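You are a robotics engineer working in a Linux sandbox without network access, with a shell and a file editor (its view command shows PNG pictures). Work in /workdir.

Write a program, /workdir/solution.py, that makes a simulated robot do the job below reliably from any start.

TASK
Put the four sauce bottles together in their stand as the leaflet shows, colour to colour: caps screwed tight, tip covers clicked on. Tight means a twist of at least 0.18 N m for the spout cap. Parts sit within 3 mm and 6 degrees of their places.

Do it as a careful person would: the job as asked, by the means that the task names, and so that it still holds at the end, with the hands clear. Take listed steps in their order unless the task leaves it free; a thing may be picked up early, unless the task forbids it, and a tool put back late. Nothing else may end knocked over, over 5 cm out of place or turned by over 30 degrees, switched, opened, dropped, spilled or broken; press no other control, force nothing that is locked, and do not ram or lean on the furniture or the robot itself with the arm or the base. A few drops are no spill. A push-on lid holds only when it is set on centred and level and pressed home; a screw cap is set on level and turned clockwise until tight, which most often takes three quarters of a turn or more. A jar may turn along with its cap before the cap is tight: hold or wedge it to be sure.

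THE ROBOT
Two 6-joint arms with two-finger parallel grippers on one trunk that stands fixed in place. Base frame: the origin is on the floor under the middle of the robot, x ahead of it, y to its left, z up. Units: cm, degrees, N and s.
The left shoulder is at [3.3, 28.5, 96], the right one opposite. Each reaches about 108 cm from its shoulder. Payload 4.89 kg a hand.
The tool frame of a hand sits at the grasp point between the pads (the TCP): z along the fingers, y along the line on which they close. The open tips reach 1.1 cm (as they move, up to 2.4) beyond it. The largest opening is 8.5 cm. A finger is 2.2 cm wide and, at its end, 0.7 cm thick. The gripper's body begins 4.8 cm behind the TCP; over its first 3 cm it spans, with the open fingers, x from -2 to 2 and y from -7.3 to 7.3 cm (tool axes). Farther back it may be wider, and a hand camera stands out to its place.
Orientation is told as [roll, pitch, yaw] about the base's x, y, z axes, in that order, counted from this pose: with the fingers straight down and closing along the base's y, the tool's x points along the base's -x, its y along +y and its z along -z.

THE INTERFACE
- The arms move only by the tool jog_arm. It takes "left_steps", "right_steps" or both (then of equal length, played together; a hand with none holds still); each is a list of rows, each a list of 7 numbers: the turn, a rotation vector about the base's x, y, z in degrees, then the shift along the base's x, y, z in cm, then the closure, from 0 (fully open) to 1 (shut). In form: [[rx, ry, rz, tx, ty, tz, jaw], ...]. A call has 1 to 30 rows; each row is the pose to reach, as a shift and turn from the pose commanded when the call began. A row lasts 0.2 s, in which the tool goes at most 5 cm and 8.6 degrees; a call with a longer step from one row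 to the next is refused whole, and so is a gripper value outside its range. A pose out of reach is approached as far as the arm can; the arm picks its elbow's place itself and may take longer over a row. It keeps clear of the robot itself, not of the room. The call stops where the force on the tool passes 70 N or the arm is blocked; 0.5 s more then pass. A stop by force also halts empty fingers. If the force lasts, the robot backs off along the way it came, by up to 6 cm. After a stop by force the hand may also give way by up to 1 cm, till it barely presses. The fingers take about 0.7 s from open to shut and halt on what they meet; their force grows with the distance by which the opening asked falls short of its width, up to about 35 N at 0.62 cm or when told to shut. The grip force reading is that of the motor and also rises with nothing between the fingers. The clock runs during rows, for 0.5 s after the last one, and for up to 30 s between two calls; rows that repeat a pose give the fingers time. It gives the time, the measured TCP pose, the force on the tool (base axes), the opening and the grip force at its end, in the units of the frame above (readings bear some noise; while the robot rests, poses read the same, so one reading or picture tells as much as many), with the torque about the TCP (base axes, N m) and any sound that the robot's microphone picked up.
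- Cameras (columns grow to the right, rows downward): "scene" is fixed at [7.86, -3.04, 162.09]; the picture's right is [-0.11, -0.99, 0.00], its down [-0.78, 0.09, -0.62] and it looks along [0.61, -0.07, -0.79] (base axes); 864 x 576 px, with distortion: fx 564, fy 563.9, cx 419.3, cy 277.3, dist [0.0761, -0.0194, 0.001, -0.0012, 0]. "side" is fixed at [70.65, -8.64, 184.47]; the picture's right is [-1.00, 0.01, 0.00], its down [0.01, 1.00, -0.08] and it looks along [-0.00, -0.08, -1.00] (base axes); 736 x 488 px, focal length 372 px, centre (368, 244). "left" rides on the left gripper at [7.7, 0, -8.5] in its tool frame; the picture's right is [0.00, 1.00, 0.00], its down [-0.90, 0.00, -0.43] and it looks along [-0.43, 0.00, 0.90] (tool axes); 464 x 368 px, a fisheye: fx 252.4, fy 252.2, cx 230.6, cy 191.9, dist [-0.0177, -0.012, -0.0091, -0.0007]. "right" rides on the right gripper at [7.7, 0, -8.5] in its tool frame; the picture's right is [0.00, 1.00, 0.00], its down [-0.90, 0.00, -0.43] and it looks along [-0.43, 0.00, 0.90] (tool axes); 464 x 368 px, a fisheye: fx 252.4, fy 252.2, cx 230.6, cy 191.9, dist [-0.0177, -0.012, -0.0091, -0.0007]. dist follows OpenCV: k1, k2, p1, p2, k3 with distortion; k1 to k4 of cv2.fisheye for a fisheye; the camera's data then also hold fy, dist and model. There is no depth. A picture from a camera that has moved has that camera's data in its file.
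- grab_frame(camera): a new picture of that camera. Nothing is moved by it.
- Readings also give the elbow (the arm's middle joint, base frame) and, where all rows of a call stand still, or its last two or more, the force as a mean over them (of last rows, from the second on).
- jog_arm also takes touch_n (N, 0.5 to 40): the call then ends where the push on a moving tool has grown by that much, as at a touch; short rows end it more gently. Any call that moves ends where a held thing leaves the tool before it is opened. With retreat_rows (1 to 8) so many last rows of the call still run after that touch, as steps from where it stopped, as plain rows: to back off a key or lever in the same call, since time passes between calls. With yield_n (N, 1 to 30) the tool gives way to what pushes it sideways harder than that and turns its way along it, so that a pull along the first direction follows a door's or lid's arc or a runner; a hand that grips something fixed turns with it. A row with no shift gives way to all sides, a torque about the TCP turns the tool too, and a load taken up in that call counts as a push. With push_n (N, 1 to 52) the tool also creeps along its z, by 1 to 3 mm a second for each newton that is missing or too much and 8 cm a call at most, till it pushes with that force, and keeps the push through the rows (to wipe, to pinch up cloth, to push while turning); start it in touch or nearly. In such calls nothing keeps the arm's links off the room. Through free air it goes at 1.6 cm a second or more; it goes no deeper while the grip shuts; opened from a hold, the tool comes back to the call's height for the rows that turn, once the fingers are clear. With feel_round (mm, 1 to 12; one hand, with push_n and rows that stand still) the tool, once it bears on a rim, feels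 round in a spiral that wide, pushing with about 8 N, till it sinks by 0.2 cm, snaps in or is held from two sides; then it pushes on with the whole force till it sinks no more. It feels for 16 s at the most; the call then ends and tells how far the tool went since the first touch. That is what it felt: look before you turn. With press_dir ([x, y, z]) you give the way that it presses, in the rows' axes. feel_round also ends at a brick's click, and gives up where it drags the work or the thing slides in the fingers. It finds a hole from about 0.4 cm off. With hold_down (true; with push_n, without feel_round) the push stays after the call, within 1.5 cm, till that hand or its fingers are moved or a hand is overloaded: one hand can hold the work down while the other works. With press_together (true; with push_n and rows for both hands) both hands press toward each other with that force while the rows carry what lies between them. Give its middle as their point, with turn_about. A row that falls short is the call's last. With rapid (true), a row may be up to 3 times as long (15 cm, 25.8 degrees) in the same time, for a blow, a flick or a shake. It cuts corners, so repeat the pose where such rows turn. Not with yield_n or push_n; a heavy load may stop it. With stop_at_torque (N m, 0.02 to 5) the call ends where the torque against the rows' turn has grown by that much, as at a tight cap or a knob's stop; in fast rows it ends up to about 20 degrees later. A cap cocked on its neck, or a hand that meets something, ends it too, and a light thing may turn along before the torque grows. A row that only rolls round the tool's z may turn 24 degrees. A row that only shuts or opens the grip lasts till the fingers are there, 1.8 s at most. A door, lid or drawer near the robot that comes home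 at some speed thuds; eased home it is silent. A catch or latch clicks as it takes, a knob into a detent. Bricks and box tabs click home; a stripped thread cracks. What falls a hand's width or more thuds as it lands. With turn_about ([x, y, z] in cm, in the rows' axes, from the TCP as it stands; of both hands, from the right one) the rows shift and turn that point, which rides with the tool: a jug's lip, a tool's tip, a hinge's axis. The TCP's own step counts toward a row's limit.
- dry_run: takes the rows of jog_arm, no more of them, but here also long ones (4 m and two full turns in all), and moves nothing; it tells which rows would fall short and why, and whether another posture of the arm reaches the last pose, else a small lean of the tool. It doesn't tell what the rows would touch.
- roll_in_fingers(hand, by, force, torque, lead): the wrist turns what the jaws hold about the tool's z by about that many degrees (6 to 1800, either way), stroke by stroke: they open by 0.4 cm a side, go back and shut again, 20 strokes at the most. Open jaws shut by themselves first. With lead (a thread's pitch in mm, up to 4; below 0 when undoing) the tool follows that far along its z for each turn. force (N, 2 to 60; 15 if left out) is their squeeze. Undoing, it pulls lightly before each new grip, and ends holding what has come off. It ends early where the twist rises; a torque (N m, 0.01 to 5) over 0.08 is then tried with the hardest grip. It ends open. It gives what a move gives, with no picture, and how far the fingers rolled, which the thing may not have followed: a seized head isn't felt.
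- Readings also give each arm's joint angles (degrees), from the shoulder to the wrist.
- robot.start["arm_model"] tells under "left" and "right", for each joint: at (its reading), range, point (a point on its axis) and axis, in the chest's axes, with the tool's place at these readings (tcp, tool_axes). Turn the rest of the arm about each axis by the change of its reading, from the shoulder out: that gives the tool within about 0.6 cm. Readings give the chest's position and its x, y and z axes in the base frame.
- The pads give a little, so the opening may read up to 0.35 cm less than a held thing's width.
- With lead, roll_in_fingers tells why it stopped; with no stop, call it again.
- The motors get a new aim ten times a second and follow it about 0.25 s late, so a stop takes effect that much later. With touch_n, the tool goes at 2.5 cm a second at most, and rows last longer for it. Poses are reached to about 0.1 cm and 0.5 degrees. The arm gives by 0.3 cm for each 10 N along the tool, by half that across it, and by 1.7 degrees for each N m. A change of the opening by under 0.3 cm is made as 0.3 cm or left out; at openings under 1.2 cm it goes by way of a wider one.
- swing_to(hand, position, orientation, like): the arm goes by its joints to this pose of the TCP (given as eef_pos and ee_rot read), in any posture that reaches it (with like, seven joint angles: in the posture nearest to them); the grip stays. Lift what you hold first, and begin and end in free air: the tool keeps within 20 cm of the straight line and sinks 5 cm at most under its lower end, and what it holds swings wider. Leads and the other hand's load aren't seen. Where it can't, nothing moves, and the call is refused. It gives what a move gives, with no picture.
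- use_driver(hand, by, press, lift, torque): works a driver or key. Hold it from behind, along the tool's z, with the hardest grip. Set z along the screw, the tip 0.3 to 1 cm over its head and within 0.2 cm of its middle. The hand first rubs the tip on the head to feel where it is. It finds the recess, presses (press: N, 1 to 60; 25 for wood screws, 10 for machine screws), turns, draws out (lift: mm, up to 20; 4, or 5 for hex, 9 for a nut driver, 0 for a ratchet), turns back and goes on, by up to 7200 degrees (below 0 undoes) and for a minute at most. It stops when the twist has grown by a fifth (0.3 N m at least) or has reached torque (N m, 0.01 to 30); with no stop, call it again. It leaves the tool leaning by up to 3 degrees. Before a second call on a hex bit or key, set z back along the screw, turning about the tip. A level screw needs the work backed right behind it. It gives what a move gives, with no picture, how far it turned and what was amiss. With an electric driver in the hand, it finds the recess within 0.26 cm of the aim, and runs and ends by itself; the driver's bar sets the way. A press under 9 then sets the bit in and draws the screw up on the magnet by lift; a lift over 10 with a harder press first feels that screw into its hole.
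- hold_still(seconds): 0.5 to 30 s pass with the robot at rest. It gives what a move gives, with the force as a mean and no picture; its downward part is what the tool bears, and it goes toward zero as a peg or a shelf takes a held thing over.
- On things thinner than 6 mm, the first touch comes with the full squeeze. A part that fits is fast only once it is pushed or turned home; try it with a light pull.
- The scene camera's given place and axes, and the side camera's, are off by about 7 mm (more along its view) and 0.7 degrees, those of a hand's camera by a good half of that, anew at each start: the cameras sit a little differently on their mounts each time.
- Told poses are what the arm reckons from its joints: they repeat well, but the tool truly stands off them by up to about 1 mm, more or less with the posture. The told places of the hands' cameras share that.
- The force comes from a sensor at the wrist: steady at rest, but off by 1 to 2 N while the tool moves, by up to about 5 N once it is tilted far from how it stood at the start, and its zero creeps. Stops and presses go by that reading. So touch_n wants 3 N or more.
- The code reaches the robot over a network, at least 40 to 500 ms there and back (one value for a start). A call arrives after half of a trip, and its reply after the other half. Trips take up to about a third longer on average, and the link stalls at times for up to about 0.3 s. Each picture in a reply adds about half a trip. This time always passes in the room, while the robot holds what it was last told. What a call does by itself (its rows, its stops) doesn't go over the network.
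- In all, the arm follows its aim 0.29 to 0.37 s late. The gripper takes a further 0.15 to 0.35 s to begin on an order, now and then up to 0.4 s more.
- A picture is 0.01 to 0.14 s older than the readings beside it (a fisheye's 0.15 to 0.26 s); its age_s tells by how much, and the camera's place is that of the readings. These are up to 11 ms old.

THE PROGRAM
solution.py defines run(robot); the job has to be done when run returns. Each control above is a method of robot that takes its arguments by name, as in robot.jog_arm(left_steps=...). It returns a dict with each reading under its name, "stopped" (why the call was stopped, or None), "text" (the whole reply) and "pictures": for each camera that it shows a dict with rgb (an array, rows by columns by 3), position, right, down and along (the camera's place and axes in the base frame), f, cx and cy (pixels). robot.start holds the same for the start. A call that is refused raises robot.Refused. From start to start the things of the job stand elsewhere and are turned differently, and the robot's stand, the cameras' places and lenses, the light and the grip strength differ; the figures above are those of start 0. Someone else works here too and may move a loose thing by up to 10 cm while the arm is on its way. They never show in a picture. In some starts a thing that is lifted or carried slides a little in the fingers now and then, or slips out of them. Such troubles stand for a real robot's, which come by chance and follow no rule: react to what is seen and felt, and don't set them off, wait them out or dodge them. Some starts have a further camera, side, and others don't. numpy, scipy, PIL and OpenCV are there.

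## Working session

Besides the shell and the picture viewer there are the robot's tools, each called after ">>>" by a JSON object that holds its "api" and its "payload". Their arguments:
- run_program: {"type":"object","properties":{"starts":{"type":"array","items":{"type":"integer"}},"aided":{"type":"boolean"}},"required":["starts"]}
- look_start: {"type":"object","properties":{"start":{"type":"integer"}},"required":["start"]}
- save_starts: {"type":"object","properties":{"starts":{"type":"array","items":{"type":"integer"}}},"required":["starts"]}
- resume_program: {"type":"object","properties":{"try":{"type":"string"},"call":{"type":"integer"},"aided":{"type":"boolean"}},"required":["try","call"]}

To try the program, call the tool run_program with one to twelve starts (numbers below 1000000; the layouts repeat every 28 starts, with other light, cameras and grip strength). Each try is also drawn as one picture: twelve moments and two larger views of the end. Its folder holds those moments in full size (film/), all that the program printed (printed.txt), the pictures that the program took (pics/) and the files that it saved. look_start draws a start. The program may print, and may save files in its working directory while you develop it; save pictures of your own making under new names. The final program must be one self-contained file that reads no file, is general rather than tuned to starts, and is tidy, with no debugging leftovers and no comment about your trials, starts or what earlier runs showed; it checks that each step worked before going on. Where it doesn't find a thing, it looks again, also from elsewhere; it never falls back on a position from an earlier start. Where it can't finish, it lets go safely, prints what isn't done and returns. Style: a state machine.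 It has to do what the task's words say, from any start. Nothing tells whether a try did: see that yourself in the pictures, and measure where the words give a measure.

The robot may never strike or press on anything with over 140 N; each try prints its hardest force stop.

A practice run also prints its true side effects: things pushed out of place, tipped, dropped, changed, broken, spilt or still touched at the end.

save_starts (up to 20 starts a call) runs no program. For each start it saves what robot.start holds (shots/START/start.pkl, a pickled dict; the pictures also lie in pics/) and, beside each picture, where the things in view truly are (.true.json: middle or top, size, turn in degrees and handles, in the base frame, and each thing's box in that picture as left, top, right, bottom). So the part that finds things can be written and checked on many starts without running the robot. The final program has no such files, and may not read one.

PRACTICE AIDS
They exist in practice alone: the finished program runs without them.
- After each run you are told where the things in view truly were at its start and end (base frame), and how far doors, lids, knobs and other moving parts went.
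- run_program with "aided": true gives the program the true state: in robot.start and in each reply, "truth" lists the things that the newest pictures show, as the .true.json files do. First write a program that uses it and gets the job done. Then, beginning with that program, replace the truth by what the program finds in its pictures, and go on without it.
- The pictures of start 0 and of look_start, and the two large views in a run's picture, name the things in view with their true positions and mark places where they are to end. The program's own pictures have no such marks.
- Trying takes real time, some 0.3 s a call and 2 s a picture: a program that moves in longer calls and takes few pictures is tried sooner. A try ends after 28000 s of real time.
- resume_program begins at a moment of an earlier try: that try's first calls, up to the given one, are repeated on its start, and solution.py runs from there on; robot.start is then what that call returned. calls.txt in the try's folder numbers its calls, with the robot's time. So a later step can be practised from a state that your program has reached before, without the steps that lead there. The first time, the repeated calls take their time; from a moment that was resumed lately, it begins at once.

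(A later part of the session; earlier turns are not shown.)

```bash
cd /workdir/dev; cat src/6_*; cat src/7_*
```

```text
# --------------------------------------------------------------------------- moving the arms

PARKED = {"right": Pose(np.array([30.0, -55.0, 112.0]), aim(0)), "left": Pose(np.array([30.0, 55.0, 112.0]), aim(0))}
ROW_SHIFT, ROW_TURN, ROW_ROLL, ROWS_PER_CALL = 3.5, 7.0, 18.0, 20
TRAVEL_MARGIN, APPROACH = 1.5, 4.5


class Link:
    """The robot, its newest readings, and the sounds that it has heard."""

    def __init__(self, robot):
        self.robot, self.reply, self.sounds = robot, robot.start, []

    def jog(self, **arguments):
        try:
            self.reply = self.robot.jog_arm(**arguments)
        except self.robot.Refused as refusal:
            raise Setback(f"a move was refused: {refusal}") from None
        self.sounds += [line for line in self.reply["text"].splitlines() if line.startswith("heard")]

    def heard(self, sound):
        return any(sound in line for line in self.sounds)


def line(start, goal, step=ROW_SHIFT):
    """Poses along the straight way between two poses."""
    distance, angle = start.gap(goal)
    count = int(max(distance / step, angle / ROW_TURN)) + 1
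    rotation, shift = turn_vector(goal.rotation @ start.rotation.T), goal.position - start.position
    return [Pose(start.position + shift * share, turn(rotation * share) @ start.rotation)
            for share in np.arange(1, count + 1) / count]


class Arm:
    """One arm with its gripper and its camera."""

    def __init__(self, link, hand, room):
        self.link, self.hand, self.room = link, hand, room
        self.other = self.lens = None
        self.opening = FULL_OPENING
        self.held = self.held_width = None

    def reading(self, name):
        return np.array(self.link.reply[f"{self.hand}_{name}"], float)

    @property
    def pose(self):
        rotation = Rotation.from_euler("xyz", self.reading("ee_rot"), degrees=True).as_matrix()
        return Pose(self.reading("eef_pos"), rotation @ FINGERS_DOWN)

    @property
    def width(self):
        return float(self.reading("opening"))

    @property
    def load(self):
        """The held part in the base frame."""
        return self.held.carried(*self.pose)

    def torque_about(self, axis):
        """The torque on the hand about an upright axis."""
        lever = (self.pose.position - axis) / 100
        return (self.reading("wrist_torque") + np.cross(lever, self.reading("wrist_force")))[2]

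    def joints(self, pose):
        found = posture(self.hand, *pose)
        return found.joints if found else None

    # ---- room to move

    def balls(self, pose, opening, held=None):
        """The arm, the hand and what it holds as balls; None if the pose is out of reach."""
        found = posture(self.hand, *pose)
        if found is None:
            return None
        outline = hand_balls(round(opening, 1))
        return np.vstack([found.balls, placed(np.vstack([outline, held.balls()]) if held else outline, *pose)])

    def clearance(self, poses, opening, held=None, skip=(), other=None):
        """For each pose the free distance to things and to the ground; other is the other arm as balls."""
        bodies = [self.balls(pose, opening, held) for pose in poses]
        if any(body is None for body in bodies):
            return np.full((2, len(poses)), -np.inf)
        points, radii = np.array(bodies)[..., :3], bodies[0][:, 3]
        things = self.room.to_things(points, skip)
        if other is not None:
            things = np.minimum(things, (norm(points[..., None, :] - other[:, :3]) - other[:, 3]).min(-1) - 0.7)
        return np.array([(things - radii).min(-1), (self.room.to_ground(points) - radii).min(-1)])

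    def body(self):
        return self.balls(self.pose, self.width, self.held)

    def joint_path(self, poses):
        """Poses at most a row apart that lead through the given ones with even joint speeds."""
        path = []
        for start, goal in zip(poses, poses[1:]):
            first, last = self.joints(start), self.joints(goal)
            rough = [pose_of(self.hand, joints) for joints in np.linspace(first, last, 9)]
            gaps = np.array([a.gap(b) for a, b in zip(rough, rough[1:])]).max(0) / (ROW_SHIFT, ROW_TURN)
            if gaps.max() > 1e-3:
                between = np.linspace(first, last, int(gaps.max() * 8) + 2)[1:-1]
                path += [pose_of(self.hand, joints) for joints in between] + [goal, goal]
        return path or [poses[-1]]

    def raised(self, pose, level):
        """A pose lifted until hand and load are above a level, and drawn in as far as the reach asks."""
        body = self.balls(pose, self.width, self.held)
        rise = max(level - (body[:, 2] - body[:, 3]).min(), 0)
        inward = unit((ARM_BASE[self.hand] - pose.position) * FLAT)
        candidates = (pose.shifted(UP * rise + inward * pull) for pull in np.arange(0, 25, 1.5))
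        return next((candidate for candidate in candidates if self.joints(candidate) is not None), pose)

    def detours(self, start, goal):
        """Lists of poses to go by, the plainest first."""
        if norm((goal.position - start.position) * FLAT) < 7.5 and start.gap(goal)[1] < 25:
            yield []
        cruise = max([part.middle[2] + part.shape.size for part in self.room.loose] + [78.0]) + 1.5
        for level in sorted({cruise} | {level for level in (83.0, 88.0, 93.0, 97.0, 102.0) if level > cruise}):
            yield [self.raised(start, level), self.raised(goal, level)]
        for level, back in product((cruise, 93.0, 102.0), (8.0, 16.0)):
            vias = [self.raised(start, level), self.raised(goal, level)]
            for way in (-self.room.stand.v, unit((ARM_BASE[self.hand] - goal.position) * FLAT)):
                drawn = [via.shifted(way * back) for via in vias]
                for middle in (drawn[:1], drawn[1:], drawn):
                    yield [vias[0], *middle, vias[1]]
                yield [vias[0], drawn[1], goal.shifted(way * back)]
                yield [start.shifted(way * back), drawn[0], vias[1]]

    def route(self, goal):
        """A free way to a pose; the margin may be smaller only close to its ends."""
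        start = self.pose
        if self.joints(start) is None or self.joints(goal) is None:
            return line(start, goal)
        if self.room.stand is None:
            return self.joint_path([start, goal])
        opening, other = max(self.width, self.opening), self.other.body()
        for vias in self.detours(start, goal):
            if any(self.joints(via) is None for via in vias):
                continue
            path = self.joint_path([start, *vias, goal])
            fine = [start] + [pose for a, b in zip([start] + path, path) for pose in line(a, b, 1.8)]
            free = self.clearance(fine, opening, self.held, other=other).min(0)
            run = np.cumsum([0] + [norm(b.position - a.position) for a, b in zip(fine, fine[1:])])
            needed = np.minimum(np.minimum(free[0] + 0.1 * run, free[-1] + 0.1 * (run[-1] - run)) - 0.3, TRAVEL_MARGIN)
            if np.isfinite(free).all() and (free >= needed).all():
                return path
        raise Setback(f"the {self.hand} arm has no free way")

    # ---- moves

    def jog(self, rows, **options):
        """Play rows of (turn, shift); tells why they were stopped, if they were."""
        closure = 1 - self.opening / FULL_OPENING
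        steps = [[float(value) for value in (*rotation, *shift, closure)] for rotation, shift in rows]
        self.link.jog(**{f"{self.hand}_steps": steps}, **options)
        if self.held and self.width < self.held_width - 0.45:
            raise Setback(f"the {self.held} has slipped")
        return self.link.reply["stopped"]

    def follow(self, path, **options):
        for first in range(0, len(path), ROWS_PER_CALL):
            position, rotation = self.pose
            stop = self.jog([(turn_vector(pose.rotation @ rotation.T), pose.position - position)
                             for pose in path[first:first + ROWS_PER_CALL]], **options)
            if stop:
                return stop
        return None

    def shift(self, offset, step=2.0, **options):
        """Move by an offset from the pose that was last commanded."""
        count = min(int(norm(offset) / step) + 1, 28)
        return self.jog([(np.zeros(3), offset * min(n / count, 1)) for n in range(1, count + 2)], **options)

    def back_off(self, offset):
        """Move clear of a contact; a stop on the way does not keep the hand there."""
        goal = self.pose.shifted(offset)
        if self.shift(offset):
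            self.follow(line(self.pose, goal, 2.0))

    def glide(self, goal, touch=6.0):
        """Go straight to a pose, gently; tells whether it was reached without a touch."""
        self.follow(line(self.pose, goal, 1.5) + [goal], touch_n=touch)
        return self.pose.gap(goal)[0] < 0.3

    def settle(self, goal):
        """Go to a pose close by, as exactly as the arm can."""
        for _ in range(2):
            distance, angle = self.pose.gap(goal)
            if distance < 0.08 and angle < 0.6:
                break
            if self.follow(line(self.pose, goal, 2.0) + [goal]):
                raise Setback(f"the {self.hand} hand met something")

    def travel(self, goal, opening=None):
        if opening is not None:
            self.opening = opening
        for _ in range(2):
            stop = self.follow(self.route(goal) + [goal])
            if stop and "held thing" not in stop:
                raise Setback(f"the {self.hand} arm was stopped on its way: {stop}")
            distance, angle = self.pose.gap(goal)
            if distance < 0.5 and angle < 2:
                return
        raise Setback(f"the {self.hand} arm did not get to its place")

    def room_to_turn(self, axis, way):
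        """How far the hand can turn about an upright axis, counterclockwise if way is 1 and clockwise if it is -1."""
        start, before = self.pose, self.joints(self.pose)
        skip = [part for part in self.room.parts if norm((part.middle - axis) * FLAT) < 1]
        for angle in range(10, 330, 10):
            pose = start.turned(UP * way * angle, axis)
            joints = self.joints(pose)
            if (joints is None or abs(joints[5]) > JOINT_RANGE[5, 1] - 6 or abs(joints - before).max() > 30
                    or self.clearance([pose], max(self.width, self.opening), skip=skip).min() < 0.1):
                break
            before = joints
        return angle - 10

    def twist(self, angle, axis, step=None, **options):
        """Turn about an upright axis; tells why it was stopped, if it was."""
        step = step or (ROW_ROLL if self.pose.lean < 1.8 else ROW_TURN)
        for part in np.diff(np.linspace(0, angle, int(abs(angle) / step / 27) + 2)):
            count = int(abs(part) / step) + 1
            pivot = [float(value) for value in (axis - self.pose.position) * FLAT]
            stop = self.jog([(UP * part * min(n / count, 1), np.zeros(3)) for n in range(1, count + 3)],
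                            turn_about=pivot, **options)
            if stop:
                return stop
        return None

    def feel_down(self, depth, step=0.12, force=4):
        """Go down by up to a depth; tells whether the hand or its load has touched something."""
        return bool(self.shift(-UP * depth, step, touch_n=force))

    def withdraw(self):
        """Move up and back, out of the place where the fingers have worked."""
        self.back_off(APPROACH * unit(UP - self.pose.rotation[:, 2]))

    def park(self):
        if self.pose.gap(PARKED[self.hand])[0] > 2:
            self.travel(PARKED[self.hand])

    def grip(self, opening):
        self.opening = opening
        self.jog([(np.zeros(3), np.zeros(3))] * 3)

    def release(self, opening):
        self.held = None
        self.grip(opening)

    def still_holds(self):
        """Shut the fingers again; tells whether they find something between them."""
        self.held_width = 0.0
        self.grip(0.0)
        self.held_width = self.width
        return self.width > 0.2

    # ---- pictures

    def picture(self):
        return self.link.robot.grab_frame(camera=self.hand)["pictures"][self.hand]

    def look(self):
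        return View(self.picture(), self.lens, self.width)

    def look_at(self, point, spots, skip=(), side=None):
        """Look at a point from a free place that puts it at one of some spots of the tool frame.

        If side is given, the camera is to look down at a slant from that side.
        """
        outward, now = azimuth_of(point - ARM_BASE[self.hand]), self.joints(self.pose)
        leans = [(0, 0)] + [(lean, outward + off) for lean in (15, 30, 45) for off in (0, -50, 50)]
        options = []
        for (rank, spot), (lean, toward), yaw in product(enumerate(spots), leans, range(0, 360, 30)):
            rotation = aim(yaw, lean, toward)
            pose = Pose(point - rotation @ spot, rotation)
            joints = self.joints(pose)
            if joints is not None:
                cost = rank + lean / 20 + abs(joints[5]) / 120 + (0 if now is None else abs(joints - now).max() / 200)
                cost += (abs(angle_between(pose.eye - point, UP) - 22) if side is None
                         else 2 * angle_between(pose.eye - point, 0.55 * side + UP)) / 25
                options.append((cost, len(options), pose))
        for _, _, pose in sorted(options):
            if (self.clearance([pose], FULL_OPENING, self.held, other=self.other.body()).min() > TRAVEL_MARGIN
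                    and not self.room.hides(pose.eye, point, skip)):
                self.travel(pose, None if self.held else max(self.opening, 6.0))
                return self.look()
        raise Setback(f"the {self.hand} hand has no place to look from")


# --------------------------------------------------------------------------- planning grasps

# Where the pads take a part: the height over its base, its width there, the opening to come with, how far
# the tips reach past that point, by how much they close askew of straight across it, and whether the hold
# is firm enough to turn the part over. The first hold of each kind is the one to fit it with. Holds that
# stop short of the point are for a part that lies against a rim: the fingers feel their way further down.
Hold = namedtuple("Hold", "height width opening depth skew firm", defaults=[0, False])
HOLDS = {
    "bottle": (Hold(12.4, 3.4, 5.5, 0.7, firm=True), Hold(9.3, 5.0, 6.6, 1.2, firm=True)),
    "seal": (Hold(0.25, 0.75, 1.6, 0.25, firm=True),),
    "valve": (Hold(1.55, 1.2, 3.0, 0.42, firm=True), Hold(0.72, 3.5, 4.8, 0.5, firm=True)),
    "cap": (Hold(1.5, 4.5, 5.7, 0.9, firm=True), Hold(1.1, 4.8, 6.2, 0.9, 26), Hold(4.1, 2.2, 3.6, 0.6),
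            Hold(4.1, 2.2, 3.8, 0.6, 40)),
    "cover": (Hold(0.95, 1.32, 2.7, 0.58, firm=True), Hold(0.9, 1.8, 3.0, 0.5, 90), Hold(0.9, 1.9, 3.2, 0.5, 25),
              Hold(0.9, 2.1, 3.3, 0.5, 55), Hold(0.9, 1.8, 2.8, -0.3, 90), Hold(0.9, 1.3, 2.4, -0.3)),
}
SEAL_OFFSET = 1.88
RIGHTS_ITSELF = {"bottle": 0, "seal": 0, "valve": 50, "cap": 25, "cover": 0}  # from this tilt, when let go
MOST_LEAN, GROUND_GAP = 55.0, 0.1
# Where the held part hovers for the last look: how far over the top of what it goes on, and how far beside it.
HOVER = {"bottle": (1.5, 0.0), "seal": (4.0, 3.0), "valve": (4.0, 2.5), "cap": (4.5, 2.7), "cover": (2.2, 4.0)}
CAP_BACKDROP, LABEL_BACKDROP = (4.2, 14.0), (8.7, 0.0)
TOPS = {"bottle": 3.8, "seal": 13.0, "valve": 13.0, "cap": 14.3, "cover": 17.25}  # over the cup's floor

# purpose is "fit", "raise" (stand it up on a free spot) or "move" (lay it down where it is easier to take).
Grasp = namedtuple("Grasp", "arm hold pose approach held purpose cost")
Drop = namedtuple("Drop", "pose part")


def tidied(part):
    """The part with a tilt that is within the noise of a plain one set to that."""
    for tilt in (0, 90, 180):
        if abs(part.tilt - tilt) < 7:
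            return part.moved(part.middle, sin(radians(tilt)) * unit(part.axis * FLAT) + cos(radians(tilt)) * UP)
    return part


def orientations(part, hold, level):
    """Tool orientations whose pads fit a hold; level is a direction to count from for an upright part."""
    first = unit(np.cross(part.axis, UP)) if abs(part.axis[2]) < 0.999 else level
    if hold.skew:
        angles = {hold.skew, 180 - hold.skew, 180 + hold.skew, 360 - hold.skew}
        closings = [turn(UP * angle) @ first for angle in angles]
    else:
        closings = [turn(part.axis * angle) @ first for angle in range(0, 360, 15)]
    for closing in closings:
        if abs(closing[2]) < 0.52:
            for pitch in span(60, 7.5):
                forward = turn(closing * pitch) @ unit(closing * closing[2] - UP)
                yield np.array([np.cross(closing, forward), closing, forward]).T


def grip_pose(part, hold, rotation, to_ground, side=0):
    """The pose with a hold's point between the pads and the fingers clear of all else; None if there is none."""
    point = part.point(hold.height) + rotation[:, 1] * side * SEAL_OFFSET
    tip = reach_of_tips(hold.width)
    fingers = np.vstack([hand_balls(round(hold.width + 0.3, 1)), hand_balls(hold.opening)])
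    fingers = fingers[fingers[:, 2] > -4]
    in_line = rotation[:, 2] @ part.axis < -0.999
    aside, rise = grid(span(0 if in_line else 0.8, 0.2), np.arange(0, 0.9, 0.08)).T[..., None]
    positions = point - rotation[:, 2] * (tip - hold.depth) + aside * rotation[:, 0] + rise * UP
    off_middle, _, along = ((point - positions) @ rotation).T
    usable = (np.abs(off_middle) <= 0.85) & (tip - along >= min(0.6 * hold.depth, 0.33, hold.depth - 0.1))
    positions = positions[usable][np.argsort((np.abs(off_middle) + 2 * rise[:, 0])[usable])]
    points = positions[:, None] + fingers[:, :3] @ rotation.T
    free = to_ground(points) if part.kind == "seal" else np.minimum(to_ground(points), part.distance(points))
    positions = positions[(free - fingers[:, 3]).min(1) >= GROUND_GAP]
    return Pose(positions[0], rotation) if len(positions) else None


def centred(held, hold, side):
    """A part in the tool frame, as the closing pads have lined it up."""
    axis = held.axis if hold.skew else unit(held.axis * [1, 0, 1])
    point = held.point(hold.height) * [1, 0, 1] - [0, side * SEAL_OFFSET, 0]
    return held.moved(point + axis * (held.shape.height / 2 - hold.height), axis)


def strain(joints):
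    """A cost for joints near the ends of their ranges."""
    spare = np.minimum(joints - JOINT_RANGE[:, 0], JOINT_RANGE[:, 1] - joints)
    return np.maximum(1 - spare / 12, 0).sum() * 1.5 + abs(joints[5]) / 200


def upright(rotation, held):
    """The nearest tool orientation in which a held part's axis points up."""
    return turn(swing(rotation @ held.axis, UP)) @ rotation


def hover_over(held, rotation, seat, shun=CAP_BACKDROP):
    """The pose from which the camera sees both a held part and its seat.

    The line of sight past a cover keeps off a circle (radius, height) round the seat that has its colour.
    """
    over, beside = HOVER[held.kind]
    height = TOPS[held.kind] + over + held.shape.height / 2
    away, sight = -unit(rotation[:, 0] * FLAT), rotation @ (held.middle - CAMERA_PLACE)
    if held.kind == "cover":
        beside = max(beside, shun[0] + (height - shun[1]) * (sight @ away) / min(sight[2], -1))
    middle = at_height(seat.middle, CUP_FLOOR + height) + away * beside * (rotation[2, 0] > -0.3)
    return Pose(middle - rotation @ held.middle, rotation)


def over_cover(rotation, cover):
    """The pose in which the shut finger tips, pointing straight down, touch a fitted cover."""
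    return Pose(cover.top + UP * reach_of_tips(0.0), plumb(rotation))


def plan_fitting(arm, held, sauce):
    """The orientation in which a held part goes into its seat best; None if there is none."""
    room, options = arm.room, []
    seat = room.seat(held.kind, sauce)
    for yaw in range(0, 360, 15):
        rotation = upright(aim(room.stand.yaw + yaw), held)
        final, hover = Pose(seat.middle - rotation @ held.middle, rotation), hover_over(held, rotation, seat)
        poses = [final, hover]
        if held.kind == "cover":
            poses += [hover_over(held, rotation, seat, LABEL_BACKDROP), over_cover(rotation, seat).shifted(UP * 3)]
        joints = [arm.joints(pose) for pose in poses]
        if all(entry is not None for entry in joints):
            off_front = angle_between((rotation[:, 0] - 2 * rotation[:, 2]) * FLAT, -room.stand.v)
            options.append((max(map(strain, joints)) + off_front / 60, yaw, final, hover))
    width = HOLDS[held.kind][0].opening
    for _, _, final, hover in sorted(options):
        if (arm.clearance([final, hover], width, skip=room.stack(sauce)).min() > 0.4
                and arm.clearance([hover], width, held).min() > 0.8):
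            return final.rotation
    return None


def free_spots(room, part):
    """Places with much room round them that the right hand reaches from straight above, the best first."""
    spots = table_map(room, TABLE_TOP)[::5, ::5]
    spots[..., 2] = room.floor_under(spots)
    free = np.minimum(room.to_things(spots + UP, [part]), room.to_steps(spots) + 1.5)
    free = np.minimum(free, room.inside_table(spots) - 1.5)
    reach = norm((spots - ARM_BASE["right"]) * FLAT)
    score = np.minimum(free, 8) + 3 - norm((spots - part.middle) * FLAT) / 40 - np.maximum(reach - 74, 0) / 8
    return peaks(score * (free > part.shape.radius + 2.2) * (reach > 48) * (reach < 86), spots, 0, 5)[:8]


def plan_drop(arm, held, hold, rotation, part, sauce, follow_up):
    """Where and how to set down a part that is held in an orientation; None if there is no good way.

    With follow_up it must be possible to take the part from there and get on with it.
    """
    for spot in free_spots(arm.room, part):
        options = []
        for yaw in range(0, 360, 20):
            turned = turn(UP * yaw) @ rotation
            pose = Pose(spot - turned @ held.middle, turned)
            body = placed(np.vstack([hand_balls(hold.opening), hand_balls(round(hold.width, 1)), held.balls()]), *pose)
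            pose = pose.shifted(UP * (spot[2] + GROUND_GAP - (body[:, 2] - body[:, 3]).min()))
            joints = arm.joints(pose)
            if joints is not None:
                top_end = (turned @ held.axis) * FLAT
                options.append((strain(joints) - top_end @ unit(ARM_BASE["right"] - spot), yaw, pose))
        tried = 0
        for _, _, pose in sorted(options):
            things, ground = arm.clearance([pose, pose.shifted(UP * APPROACH)], hold.opening, held, [part]).min(1)
            if things < 1.0 or ground < 0:
                continue
            lying = held.carried(*pose)
            if lying.tilt <= RIGHTS_ITSELF[part.kind] + 1:
                lying = lying.moved(lying.point(0) + UP * lying.shape.height / 2, UP)
            lying = lying.resting_on(spot[2])
            if not follow_up or plan_grasp([arm if arm.hand == "right" else arm.other], lying, sauce, part):
                return Drop(pose, lying)
            tried += 1
            if tried == 3:
                break
    return None


def drop_rotation(grasp_rotation, held, purpose):
    """The orientation, apart from its yaw, in which a held part is set down."""
    if purpose != "raise":
        return grasp_rotation
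    rotation = upright(FINGERS_DOWN, held)
    excess = max(angle_between(rotation[:, 2], -UP) - MOST_LEAN, 0)
    return turn(unit(np.cross(rotation[:, 2], -UP)) * excess) @ rotation


def purposes(part, hold, rotation):
    """What a grasp can be good for, with a cost for each."""
    slant = angle_between(rotation[:, 2], -part.axis)
    if hold == HOLDS[part.kind][0] and slant <= (MOST_LEAN if part.kind == "cover" else 1):
        yield "fit", (slant / 40) ** 2 + (1.5 if rotation[:, 0] @ part.axis < -0.2 else 0)
    if hold.firm and slant <= MOST_LEAN + RIGHTS_ITSELF[part.kind]:
        yield "raise", 6 + (min(slant, MOST_LEAN) / 40) ** 2 + max(slant - MOST_LEAN, 0) / 12
    elif hold.firm and part.tilt > 150 and slant < MOST_LEAN + 100:
        yield "raise", 6 + slant / 20
    if part.tilt > 10 or not hold.firm:
        yield "move", 20


def plan_grasp(arms, part, sauce, instead_of=None):
    """The best way to take a part; None if there is none.

    instead_of is the part's present self when this looks ahead to a place where it is to be laid.
    """
    room, skip, part = arms[0].room, [part, instead_of], tidied(part)
    options = []
    for rank, hold in enumerate(HOLDS[part.kind]):
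        for rotation in orientations(part, hold, room.table.v):
            cost = 2 * rank + (angle_between(rotation[:, 2], -UP) / 40) ** 2 + 6 * abs(rotation[2, 1])
            if part.kind == "seal":
                cost += 3 * abs(rotation[:, 1] @ room.table.u)
            for (purpose, extra), arm, side in product(purposes(part, hold, rotation), arms,
                                                       (1, -1) if part.kind == "seal" else (0,)):
                if purpose != "move" or not instead_of:
                    total = cost + extra + (2 if arm.hand == "left" else 0)
                    options.append((total, len(options), arm, hold, rotation, side, purpose))
    best = None
    for cost, _, arm, hold, rotation, side, purpose in sorted(options):
        if best and cost >= best.cost:
            break
        if arm.joints(Pose(part.point(hold.height) - rotation[:, 2] * 1.5, rotation)) is None:
            continue
        pose = grip_pose(part, hold, rotation, room.to_ground, side)
        if pose is None:
            continue
        approach = pose.shifted(APPROACH * unit(UP - rotation[:, 2]))
        things, ground = arm.clearance(line(approach, pose, 1.2) + [approach], hold.opening, skip=skip).min(1)
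        if things < 0.15 or ground < 0.05:
            continue
        now = arm.joints(arm.pose)
        cost += 3 * max(1.2 - things, 0) + max(strain(arm.joints(entry)) for entry in (pose, approach))
        cost += 0 if now is None else abs(arm.joints(approach) - now).max() / 150
        cost += abs((part.point(hold.height) - pose.position) @ rotation[:, 0])
        cost += sum(4 for way, place in room.failed_grasps if way == hold and np.less(place.gap(pose), (2.0, 25)).all())
        if best and cost >= best.cost:
            continue
        held = centred(part.relative_to(*pose), hold, side)
        if purpose == "fit":
            possible = plan_fitting(arm, held, sauce) is not None
        else:
            possible = plan_drop(arm, held, hold, drop_rotation(rotation, held, purpose), instead_of or skip[0], sauce,
                                 follow_up=purpose == "move")
        if possible:
            best = Grasp(arm, hold, pose, approach, held, purpose, cost)
    return best


# The hand that holds a bottle comes from the front, leaning over its camera; the other twists the cap from above.
BODY_HEIGHT, BODY_OPENING, BODY_GRIP, STROKE = 79.8, 5.8, 4.6, 60.0
Teamwork = namedtuple("Teamwork", "holder body before twister skirt above")


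def plan_tightening(arms, sauce):
    """How one hand can hold a bottle while the other twists its cap; None if they cannot."""
    room, hold = arms[0].room, HOLDS["cap"][0]
    cap, stack, overreach = room.seat("cap", sauce), room.stack(sauce), reach_of_tips(hold.width) - hold.depth
    for holder, twister in (arms, arms[::-1]):
        for lean, depth in product((62, 68, 56), (1.2, 1.5)):
            rotation = aim(room.stand.yaw + 90, lean, room.stand.yaw + 90)
            body = Pose(at_height(cap.middle, BODY_HEIGHT) - room.stand.v * depth, rotation)
            before = body.shifted(-7 * rotation[:, 2])
            if holder.clearance(line(before, body, 1.5) + [before], BODY_OPENING, skip=stack).min() < 0.1:
                continue
            outward, options = azimuth_of(cap.middle - ARM_BASE[twister.hand]), []
            for slant, off, flip in product(range(0, 41, 5), range(0, 360, 15), (0, 180)):
                rotation = aim(outward + off + flip, slant, outward + off)
                skirt = Pose(cap.point(hold.height) - rotation[:, 2] * overreach, rotation)
                poses = [skirt.turned(-UP * angle, cap.middle) for angle in np.linspace(0, STROKE + 15, 6)]
                poses += [pose.shifted(UP * 6) for pose in poses[::5]]
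                joints = [twister.joints(pose) for pose in poses]
                if all(entry is not None for entry in joints) and np.abs(np.diff(joints[:6], axis=0)).max() < 40:
                    options.append((slant / 15 + max(map(strain, joints)), len(options), poses))
            holding = holder.balls(body, BODY_OPENING)
            for _, _, poses in sorted(options):
                if twister.clearance(poses, hold.opening, skip=stack, other=holding).min() > 0.2:
                    return Teamwork(holder, body, before, twister, poses[0], poses[6])
    return None
```

```bash
cd /workdir/dev; cat src/8_*
```

```text
# ------------------------------------------------------------------------------------ the job

# For the look over the table: x, y, yaw and lean of each hand, high over everything.
SURVEY = {"left": ((44, 24, 45, 0), (58, 28, 10, 0), (62, 6, 0, 0)),
          "right": ((52, -10, 45, 0), (70, -16, 45, 0), (76, -36, 10, 0), (86, -22, -10, 20))}
SURVEY_HEIGHT, SURVEY_SHIFTS = 107.0, ((0, 0), (-7, 0), (-3, 5), (-10, 3))
CLOSE_LOOK = ((1, 0, 8), (-0.5, 0, 14), (-2, 0, 20))
WIDE_LOOK = ((0, 0, 18), (0, 0, 24), (0, 0, 12))
GOES_ON = {"seal": "bottle", "valve": "bottle", "cap": "valve", "cover": "cap"}
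# Over the part's final place: where it meets the rim if it is off centre, and below what it has gone in.
ENTRY = {"bottle": (3.8, 0.6), "seal": (2.0, 2.3), "valve": (0.65, 0.35), "cap": (1.45, 1.1), "cover": (0.95, 0.55)}
NUDGES = [np.zeros(3)] + [radius * heading(first + angle) for radius, first in ((0.19, 0), (0.33, 30))
                          for angle in (0, 120, 240, 60, 180, 300)]
THREAD_TURN, THREAD_DROP = 1180.0, 0.6
LOOSE_TORQUE, TIGHT_TORQUE = 0.09, 0.32
MOST_SETBACKS, MOST_LOOKS = 8, 16


class Job:
    """The state machine: each state is a method that returns the next state."""

    def __init__(self, robot):
        self.link, self.room = Link(robot), Room()
        self.arms = right, left = [Arm(self.link, hand, self.room) for hand in HANDS]
        right.other, left.other = left, right
        self.tight, self.abandoned = set(), set()
        self.setbacks, self.looks, self.survey_shifts = Counter(), Counter(), cycle(SURVEY_SHIFTS)
        self.kind = self.sauce = self.part = self.grasp = self.first_look = self.teamwork = None

    def run(self):
        state = self.survey
        while state:
            try:
                state = state()
            except Setback as setback:
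                print(f"Setback in {state.__name__}: {setback}.")
                self.setbacks[self.step] += 1
                state = self.recover if self.setbacks[self.step] < MOST_SETBACKS else self.give_up

    @property
    def step(self):
        return self.kind, self.sauce

    @property
    def arm(self):
        return self.grasp.arm

    @property
    def seat(self):
        return self.room.seat(*self.step)

    def steps_left(self):
        """What is still to be done, in the leaflet's order."""
        done = set(self.room.fitted) | {("twist", sauce) for sauce in self.tight}
        steps = product(("bottle", "seal", "valve", "cap", "twist", "cover"), self.room.order or SAUCES)
        return [step for step in steps if step not in done]

    def next_step(self):
        """Choose what to do next; a step that keeps failing lets the others of its kind go first."""
        steps = [(kind, sauce) for kind, sauce in self.steps_left() if sauce not in self.abandoned]
        if not steps:
            return self.finish
        self.kind, self.sauce = min(steps, key=lambda step: (step[0] != steps[0][0], self.setbacks[step] // 2))
        self.part = self.grasp = None
        return self.hold_bottle if self.kind == "twist" else self.find_part

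    # ---- looking

    def look_over_table(self):
        """Pictures of the whole table, each time from other places."""
        views, shift = [], np.array([*next(self.survey_shifts), SURVEY_HEIGHT])
        for arm in self.arms[::-1]:
            arm.other.park()
            pictures = []
            for x, y, yaw, lean in SURVEY[arm.hand]:
                arm.travel(Pose(shift + [x, y, 0], aim(yaw, lean, yaw)), FULL_OPENING)
                pictures.append(arm.picture())
            if arm.lens is None:
                arm.lens = Lens(pictures[0])
                arm.lens.calibrate(pictures)
            views += [View(picture, arm.lens, FULL_OPENING) for picture in pictures]
        return views

    def survey(self):
        """Find the stand, what surrounds it, and all parts."""
        room = self.room
        for arm in self.arms:
            if arm.pose.position[2] < SURVEY_HEIGHT:
                arm.back_off(np.array([-3, 0, SURVEY_HEIGHT + 3 - arm.pose.position[2]]))
        views = self.look_over_table()
        found = find_stand(views)
        if found is None:
            raise Setback("the stand is not in view")
        room.table, room.table_width = find_table(views, found[0])
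        room.leaflet = find_leaflet(views, room.table, room.table_width)
        room.trays = find_trays(views, room)
        room.stand, room.order = found
        for kind in SEATS:
            for colour, count in Counter(colour_of(kind, sauce) for sauce in SAUCES).items():
                room.loose += detect(views, room, kind, colour, count)
        room.ribs = [Frame(at_height(part.middle, TABLE_TOP), room.table.yaw)
                     for part in room.loose if part.kind == "seal"]
        return self.next_step

    def locate_stand(self, arm):
        """Find the stand anew, from several places in front of it."""
        room, views = self.room, []
        for along in (0, 9, -9):
            point = room.stand.point([along, 0, 7])
            views.append(arm.look_at(point, ((0, 0, 22), (0, 0, 28)), room.parts, -room.stand.v))
            found = find_stand(views, room.order)
            if found:
                room.move_stand(found[0])
                return
        raise Setback("the stand is not in view")

    def find_part(self):
        """Choose a part for this step and have a close look at it; each further look comes from another side."""
        room, colour = self.room, colour_of(*self.step)
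        self.looks[self.step] += 1
        if self.looks[self.step] > MOST_LOOKS:
            return self.give_up
        parts = [part for part in room.loose if (part.kind, part.colour) == (self.kind, colour)]
        if not parts:
            return self.search
        plans = [(plan_grasp(self.arms, part, self.sauce), part) for part in parts]
        grasp, self.part = min(plans, key=lambda plan: plan[0].cost if plan[0] else np.inf)
        arm = grasp.arm if grasp else min(self.arms, key=lambda arm: norm(self.part.middle - ARM_BASE[arm.hand]))
        arm.other.park()
        point = self.part.top if self.kind == "bottle" and self.part.tilt < 10 else self.part.middle
        side = heading(137 * self.looks[self.step]) if self.looks[self.step] > 3 else None
        self.first_look = arm.look_at(point, CLOSE_LOOK, [self.part], side)
        if not self.update_part([self.first_look]):
            return self.search
        self.plan(self.arms)
        return self.pick_up

    def update_part(self, views):
        """Take over where pictures show the part; tells whether they do."""
        seen = refit(self.part, views, self.room)
        self.room.loose.remove(self.part)
        if seen:
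            self.part = seen
            self.room.loose.append(seen)
        return seen is not None

    def search(self):
        """Look for a part that is missing: round its last place, then all over the table."""
        room, colour = self.room, colour_of(*self.step)

        def look(place, side=None):
            arm = min(self.arms, key=lambda arm: norm(place - ARM_BASE[arm.hand]) + 15 * (arm.hand == "left"))
            with suppress(Setback):
                arm.other.park()
                return [arm.look_at(place, WIDE_LOOK, side=side)]
            return []

        def lookouts():
            if self.part:
                place = at_height(self.part.middle, TABLE_TOP + (SHOULDER if self.kind == "bottle" else 0))
                yield look(place, -room.stand.v) + look(place, room.stand.u)
            yield self.look_over_table()
            for u, v in product((-12, 12), (-9, 9)):
                yield look(room.stand.point([u, v, 0]))

        for views in lookouts():
            found = views and detect(views, room, self.kind, colour, 1)
            if found:
                room.loose += found
                return self.find_part
        raise Setback(f"the {colour} {self.kind} is nowhere to be seen")

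    # ---- taking and bringing

    def plan(self, arms):
        self.grasp = plan_grasp(arms, self.part, self.sauce)
        if self.grasp is None:
            raise Setback(f"there is no way to take the {self.part}")
        return self.grasp

    def pick_up(self):
        """Go to the part, see that it is still there, and take it."""
        arm = self.arm
        arm.other.park()
        arm.travel(self.grasp.approach, self.grasp.hold.opening)
        view, before = arm.look(), self.part
        in_place = self.kind != "seal" and coverage(before, [view]) > 0.8
        if not in_place and not self.update_part([view]):
            return self.search
        if norm(self.part.middle - before.middle) > 0.8 or not self.update_part([view, self.first_look]):
            raise Setback(f"the {before} has moved")
        grasp = self.plan([arm])
        if np.greater(arm.pose.gap(grasp.approach), (1.0, 6)).any():
            arm.travel(grasp.approach, grasp.hold.opening)
        if arm.opening != grasp.hold.opening:
            arm.grip(grasp.hold.opening)
        arm.settle(grasp.approach)
        if not arm.glide(grasp.pose):
            raise Setback(f"the fingers met something on their way to the {self.part}")
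        if grasp.hold.depth < 0:
            arm.feel_down(0.7, step=0.06)
        else:
            arm.settle(grasp.pose)
        arm.grip(0.0)
        if abs(arm.width - grasp.hold.width) > (0.3 if grasp.hold.firm else 0.8):
            raise Setback(f"the fingers have closed to {arm.width} cm on the {self.part}")
        self.room.loose.remove(self.part)
        arm.held, arm.held_width = grasp.held, arm.width
        arm.withdraw()
        return self.bring if grasp.purpose == "fit" else self.set_aside

    def set_aside(self):
        """Set the held part down where it can be taken better."""
        arm, hold, moving = self.arm, self.grasp.hold, self.grasp.purpose == "move"
        rotation = drop_rotation(self.grasp.pose.rotation, arm.held, self.grasp.purpose)
        drop = (moving and plan_drop(arm, arm.held, hold, rotation, self.part, self.sauce, True)
                or plan_drop(arm, arm.held, hold, rotation, self.part, self.sauce, False))
        if drop is None:
            raise Setback(f"there is no free spot for the {self.part}")
        arm.travel(drop.pose.shifted(UP * APPROACH))
        if not arm.feel_down(APPROACH - 1.2, step=0.5):
            arm.feel_down(2.2, step=0.15)
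        self.part = drop.part
        self.room.loose.append(drop.part)
        arm.release(hold.opening)
        arm.withdraw()
        return self.find_part

    def bring(self):
        """Carry the part over its seat and see exactly where both are."""
        arm, stand_found = self.arm, False
        for _ in range(5):
            rotation = plan_fitting(arm, arm.held, self.sauce)
            if rotation is None:
                return self.set_aside
            held, seat = arm.held, self.seat
            arm.travel(hover_over(held, rotation, seat, LABEL_BACKDROP))
            view = arm.look()
            self.see_load(view)
            if norm(arm.held.middle - held.middle) > 0.5 or angle_between(arm.held.axis, held.axis) > 8:
                continue
            if self.kind == "cover":
                arm.travel(hover_over(arm.held, rotation, seat))
                view = arm.look()
            if not self.see_seat(view, stand_found):
                self.locate_stand(arm)
                stand_found = True
            elif norm(self.seat.middle - seat.middle) < 0.8:
                return self.set_on
        raise Setback(f"the {self.part} and its seat do not keep their places")

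    def see_load(self, view):
        """Take over how a picture shows the part between the fingers."""
        arm = self.arm
        load = refit_held(arm.load, view, arm.pose.rotation)
        if load is None:
            raise Setback(f"the {arm.held} is not seen between the fingers")
        arm.held = load.relative_to(*arm.pose)

    def see_seat(self, view, stand_found):
        """Take over where a picture shows what the part goes on; tells whether the seat's place is known now."""
        room = self.room
        if self.kind == "bottle":
            stand = refine_stand([view], room.stand)
            cover = label_cover([view], stand.point(LABEL_SPOTS))[range(4), [SAUCES.index(name) for name in room.order]]
            if cover.sum() > 1.7:
                room.move_stand(stand)
            return cover.sum() > 1.7 or stand_found
        point = locate_fitted(room.fitted[GOES_ON[self.kind], self.sauce], view)
        if point is None or norm((point - self.seat.middle) * FLAT) > 0.5 and not stand_found:
            return False
        sight, shift = unit(point - view.origin) * FLAT, (point - self.seat.middle) * FLAT
        if self.kind == "cover" and norm(shift) < 0.5:  # a view from the side tells little about distance
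            point = point - sight * (sight @ shift)
        room.move_stack(self.sauce, point)
        return True

    # ---- fitting

    def set_on(self):
        """Lower the part into its seat; where it meets a rim, try right beside."""
        arm, seat = self.arm, self.seat
        rim, inside = ENTRY[self.kind]
        rotation = upright(arm.pose.rotation, arm.held)
        home = Pose(seat.middle - rotation @ arm.held.middle, rotation)
        self.link.sounds.clear()
        arm.settle(Pose(at_height(home.position, arm.pose.position[2]), rotation))
        for nudge in NUDGES:
            arm.settle(home.shifted(nudge + UP * (rim + 0.45)))
            arm.feel_down(rim + 0.8, step=0.2 if self.kind == "bottle" else 0.12)
            if arm.load.middle[2] - seat.middle[2] < inside:
                self.room.fitted[self.step] = seat
                if self.kind != "seal":
                    self.room.move_stack(self.sauce, arm.load.middle)
                finishes = {"seal": self.push_seal, "cap": self.run_down, "cover": self.click_on}
                return finishes.get(self.kind, self.let_go)
            arm.back_off(UP * 0.5)
        raise Setback(f"the {self.part} does not go into its seat")

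    def let_go(self):
        self.arm.release(self.grasp.hold.opening)
        self.arm.withdraw()
        return self.check_fit

    def push_seal(self):
        """Let the seal drop on the neck and push it down to the shoulder with the finger tips on either side."""
        arm, seal = self.arm, self.seat
        arm.release(self.grasp.hold.opening)
        arm.back_off(UP * 2.0)
        arm.opening = 2 * NECK_RADIUS + 0.3
        home = Pose(seal.top + UP * reach_of_tips(arm.opening), plumb(arm.pose.rotation))
        for yaw in (0, 60, -60):
            pose = home.turned(UP * yaw, seal.middle)
            if arm.joints(pose) is None:
                continue
            arm.settle(pose.shifted(UP * 2.6))
            for force in (18, 30, 40):
                arm.feel_down(arm.pose.position[2] - home.position[2] + 0.04 * force, step=0.2, force=force)
                excess = arm.pose.position[2] - home.position[2]
                if excess < 0.1:
                    break
            arm.back_off(UP * 6.0)
            if excess < 0.2:
                return self.check_fit
        raise Setback("the seal does not go down to the shoulder")

    def run_down(self):
        """Screw the cap down to its stop, stroke by stroke, pushing lightly so that the thread takes."""
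        arm, hold, cap = self.arm, self.grasp.hold, self.seat
        regrip = cap.point(hold.height + 0.3) + UP * (reach_of_tips(hold.width) - hold.depth)
        arm.held, turned, sunk = None, 0.0, 0.0
        for stroke in range(12):
            angle, height = min(arm.room_to_turn(cap.middle, -1), max(THREAD_TURN - turned, 150)), arm.pose.position[2]
            arm.twist(-angle, cap.middle, push_n=12 if stroke < 6 else 20)
            turned, sunk = turned + angle, sunk + height - arm.pose.position[2]
            arm.grip(hold.opening - 0.3)
            if turned > THREAD_TURN - 30 and sunk > THREAD_DROP:
                arm.back_off(UP * 6.0)
                return self.check_fit
            arm.shift(UP * 0.7)
            arm.twist(min(arm.room_to_turn(cap.middle, 1), max(THREAD_TURN - turned, 150)), cap.middle)
            arm.settle(Pose(regrip, plumb(arm.pose.rotation)))
            arm.grip(0.0)
            if abs(arm.width - hold.width) > 0.3:
                break
        raise Setback("the cap does not go down its thread")

    def click_on(self):
        """Let go of the cover and press it home with the shut finger tips."""
        arm = self.arm
        arm.feel_down(0.4, step=0.1, force=7)
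        arm.release(self.grasp.hold.opening)
        arm.withdraw()
        home = over_cover(arm.pose.rotation, self.seat)
        arm.travel(home.shifted(UP * 3.0), 0.0)
        arm.settle(home.shifted(UP * 1.0))
        touched = arm.feel_down(1.5)
        for force in (26, 38, 52) if touched else ():
            if not self.link.heard("snap"):
                arm.jog([(np.zeros(3), np.zeros(3))] * 10, push_n=force)
        excess = arm.pose.position[2] - home.position[2]
        arm.back_off(UP * 5.0)
        if not touched or not self.link.heard("snap") and abs(excess) > 0.25:
            raise Setback("the cover has not clicked on")
        return self.check_fit

    def check_fit(self):
        """See that the part sits in its place, from further sides if need be."""
        arm, room = self.arm, self.room
        part = room.fitted[self.step]
        arm.grip(6.0)
        for side in (None, -room.stand.v, room.stand.u):
            view = arm.look() if side is None else arm.look_at(part.top, CLOSE_LOOK, room.stack(self.sauce), side)
            point = locate_fitted(part, view)
            if point is not None and norm((point - part.middle) * FLAT) < 0.5:
                return self.next_step
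        raise Setback(f"the {part} is not seen in its place")

    # ---- tightening

    def hold_bottle(self):
        """Bring both hands to a bottle, see that it is where it was, and take it by its body."""
        for _ in range(3):
            plan = self.teamwork = plan_tightening(self.arms, self.sauce)
            if plan is None:
                raise Setback("the hands cannot both get at the bottle")
            plan.twister.park()
            plan.holder.travel(plan.before, BODY_OPENING)
            plan.twister.travel(plan.above, HOLDS["cap"][0].opening)
            cap = self.room.fitted["cap", self.sauce]
            point = locate_fitted(cap, plan.twister.look())
            if point is not None and norm((point - cap.middle) * FLAT) < 0.45:
                if not plan.holder.glide(plan.body):
                    raise Setback("the fingers met something on their way to the bottle")
                plan.holder.grip(BODY_GRIP)
                return self.tighten
            if point is None:
                plan.twister.park()
                self.locate_stand(plan.holder)
            else:
                self.room.move_stack(self.sauce, point)
        raise Setback(f"the {self.sauce} cap is not seen in its place")

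    def tighten(self):
        """Twist the cap of the held bottle until it is tight."""
        plan, axis = self.teamwork, self.room.seat("cap", self.sauce).middle
        twister = plan.twister
        if not twister.glide(plan.skirt):
            raise Setback("the fingers met something on their way to the cap")
        for _ in range(20):
            torque = self.twist_cap(twister, axis)
            twister.grip(HOLDS["cap"][0].opening)
            if torque >= TIGHT_TORQUE:
                print(f"The {self.sauce} cap is tight at {torque:.2f} N m.")
                self.tight.add(self.sauce)
                twister.back_off(UP * 6.0)
                plan.holder.grip(BODY_OPENING)
                plan.holder.back_off(plan.before.position - plan.body.position)
                return self.next_step
            if torque > 2 * LOOSE_TORQUE:  # the cap is at its stop, but the bottle turns along
                plan.holder.grip(0.0)
            twister.twist(turn_vector(plan.skirt.rotation @ twister.pose.rotation.T)[2], axis)
            twister.settle(plan.skirt)
        raise Setback("the cap does not get tight")

    def twist_cap(self, arm, axis):
        """One stroke on a cap, in small steps wherever it may be at its stop; gives its second highest torque."""
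        start, idle, small_steps, torques = arm.pose, arm.torque_about(axis), 4, [0.0, 0.0]
        arm.grip(0.0)
        if abs(arm.width - HOLDS["cap"][0].width) > 0.3:
            raise Setback("the fingers have missed the cap")
        while sorted(torques)[-2] < TIGHT_TORQUE and len(torques) < 45:
            left = STROKE - start.gap(arm.pose)[1]
            if small_steps and left > -12:
                arm.twist(-1.0 if torques[-1] > TIGHT_TORQUE else -2.0, axis)
                small_steps -= 1
            elif left > 4 and arm.twist(-left, axis, step=3.0, stop_at_torque=LOOSE_TORQUE):
                small_steps = 6
            else:
                break
            torques.append(arm.torque_about(axis) - idle)
            small_steps = max(small_steps, 3 * (torques[-1] > LOOSE_TORQUE))
        return sorted(torques)[-2]

    # ---- setbacks and endings

    def recover(self):
        """Get the hands empty and clear, so that the step can begin anew."""
        room = self.room
        if self.grasp:
            room.failed_grasps.append((self.grasp.hold, self.grasp.pose))
        unseated = room.fitted.pop(self.step, None)
        for arm in self.arms:
            if arm.held and arm.still_holds():
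                arm.back_off(UP * 3.0)
                return self.set_aside
        lost = next((arm.load for arm in self.arms if arm.held), None)
        self.clear_hands()
        if unseated and not lost:
            room.loose.append(unseated)
        if lost:
            self.part = lost
            return self.search
        return self.next_step if room.stand else self.survey

    def clear_hands(self):
        for arm in sorted(self.arms, key=lambda arm: -arm.pose.position[2]):
            arm.held = None
            if arm.pose.position[2] < 100:
                arm.grip(min(arm.width + 1.2, FULL_OPENING))
                arm.withdraw()

    def give_up(self):
        """Leave this bottle unfinished: put down what is held, and go on with the others."""
        self.abandoned.add(self.sauce)
        for arm in self.arms:
            with suppress(Setback):
                if arm.held and arm.still_holds():
                    self.set_aside()
            with suppress(Setback):
                if arm.held:
                    arm.feel_down(arm.load.lowest - TABLE_TOP + 1, step=1.0)
        with suppress(Setback):
            self.clear_hands()
        return self.next_step if self.room.stand else self.finish

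    def finish(self):
        for arm in self.arms:
            with suppress(Setback):
                arm.park()
        names = {"twist": "tightening of the cap"}
        left = [f"{names.get(kind, kind)} ({sauce})" for kind, sauce in self.steps_left()]
        print("Not done: " + ", ".join(left) + "." if left else "All four bottles are put together.")


def run(robot):
    Job(robot).run()
```

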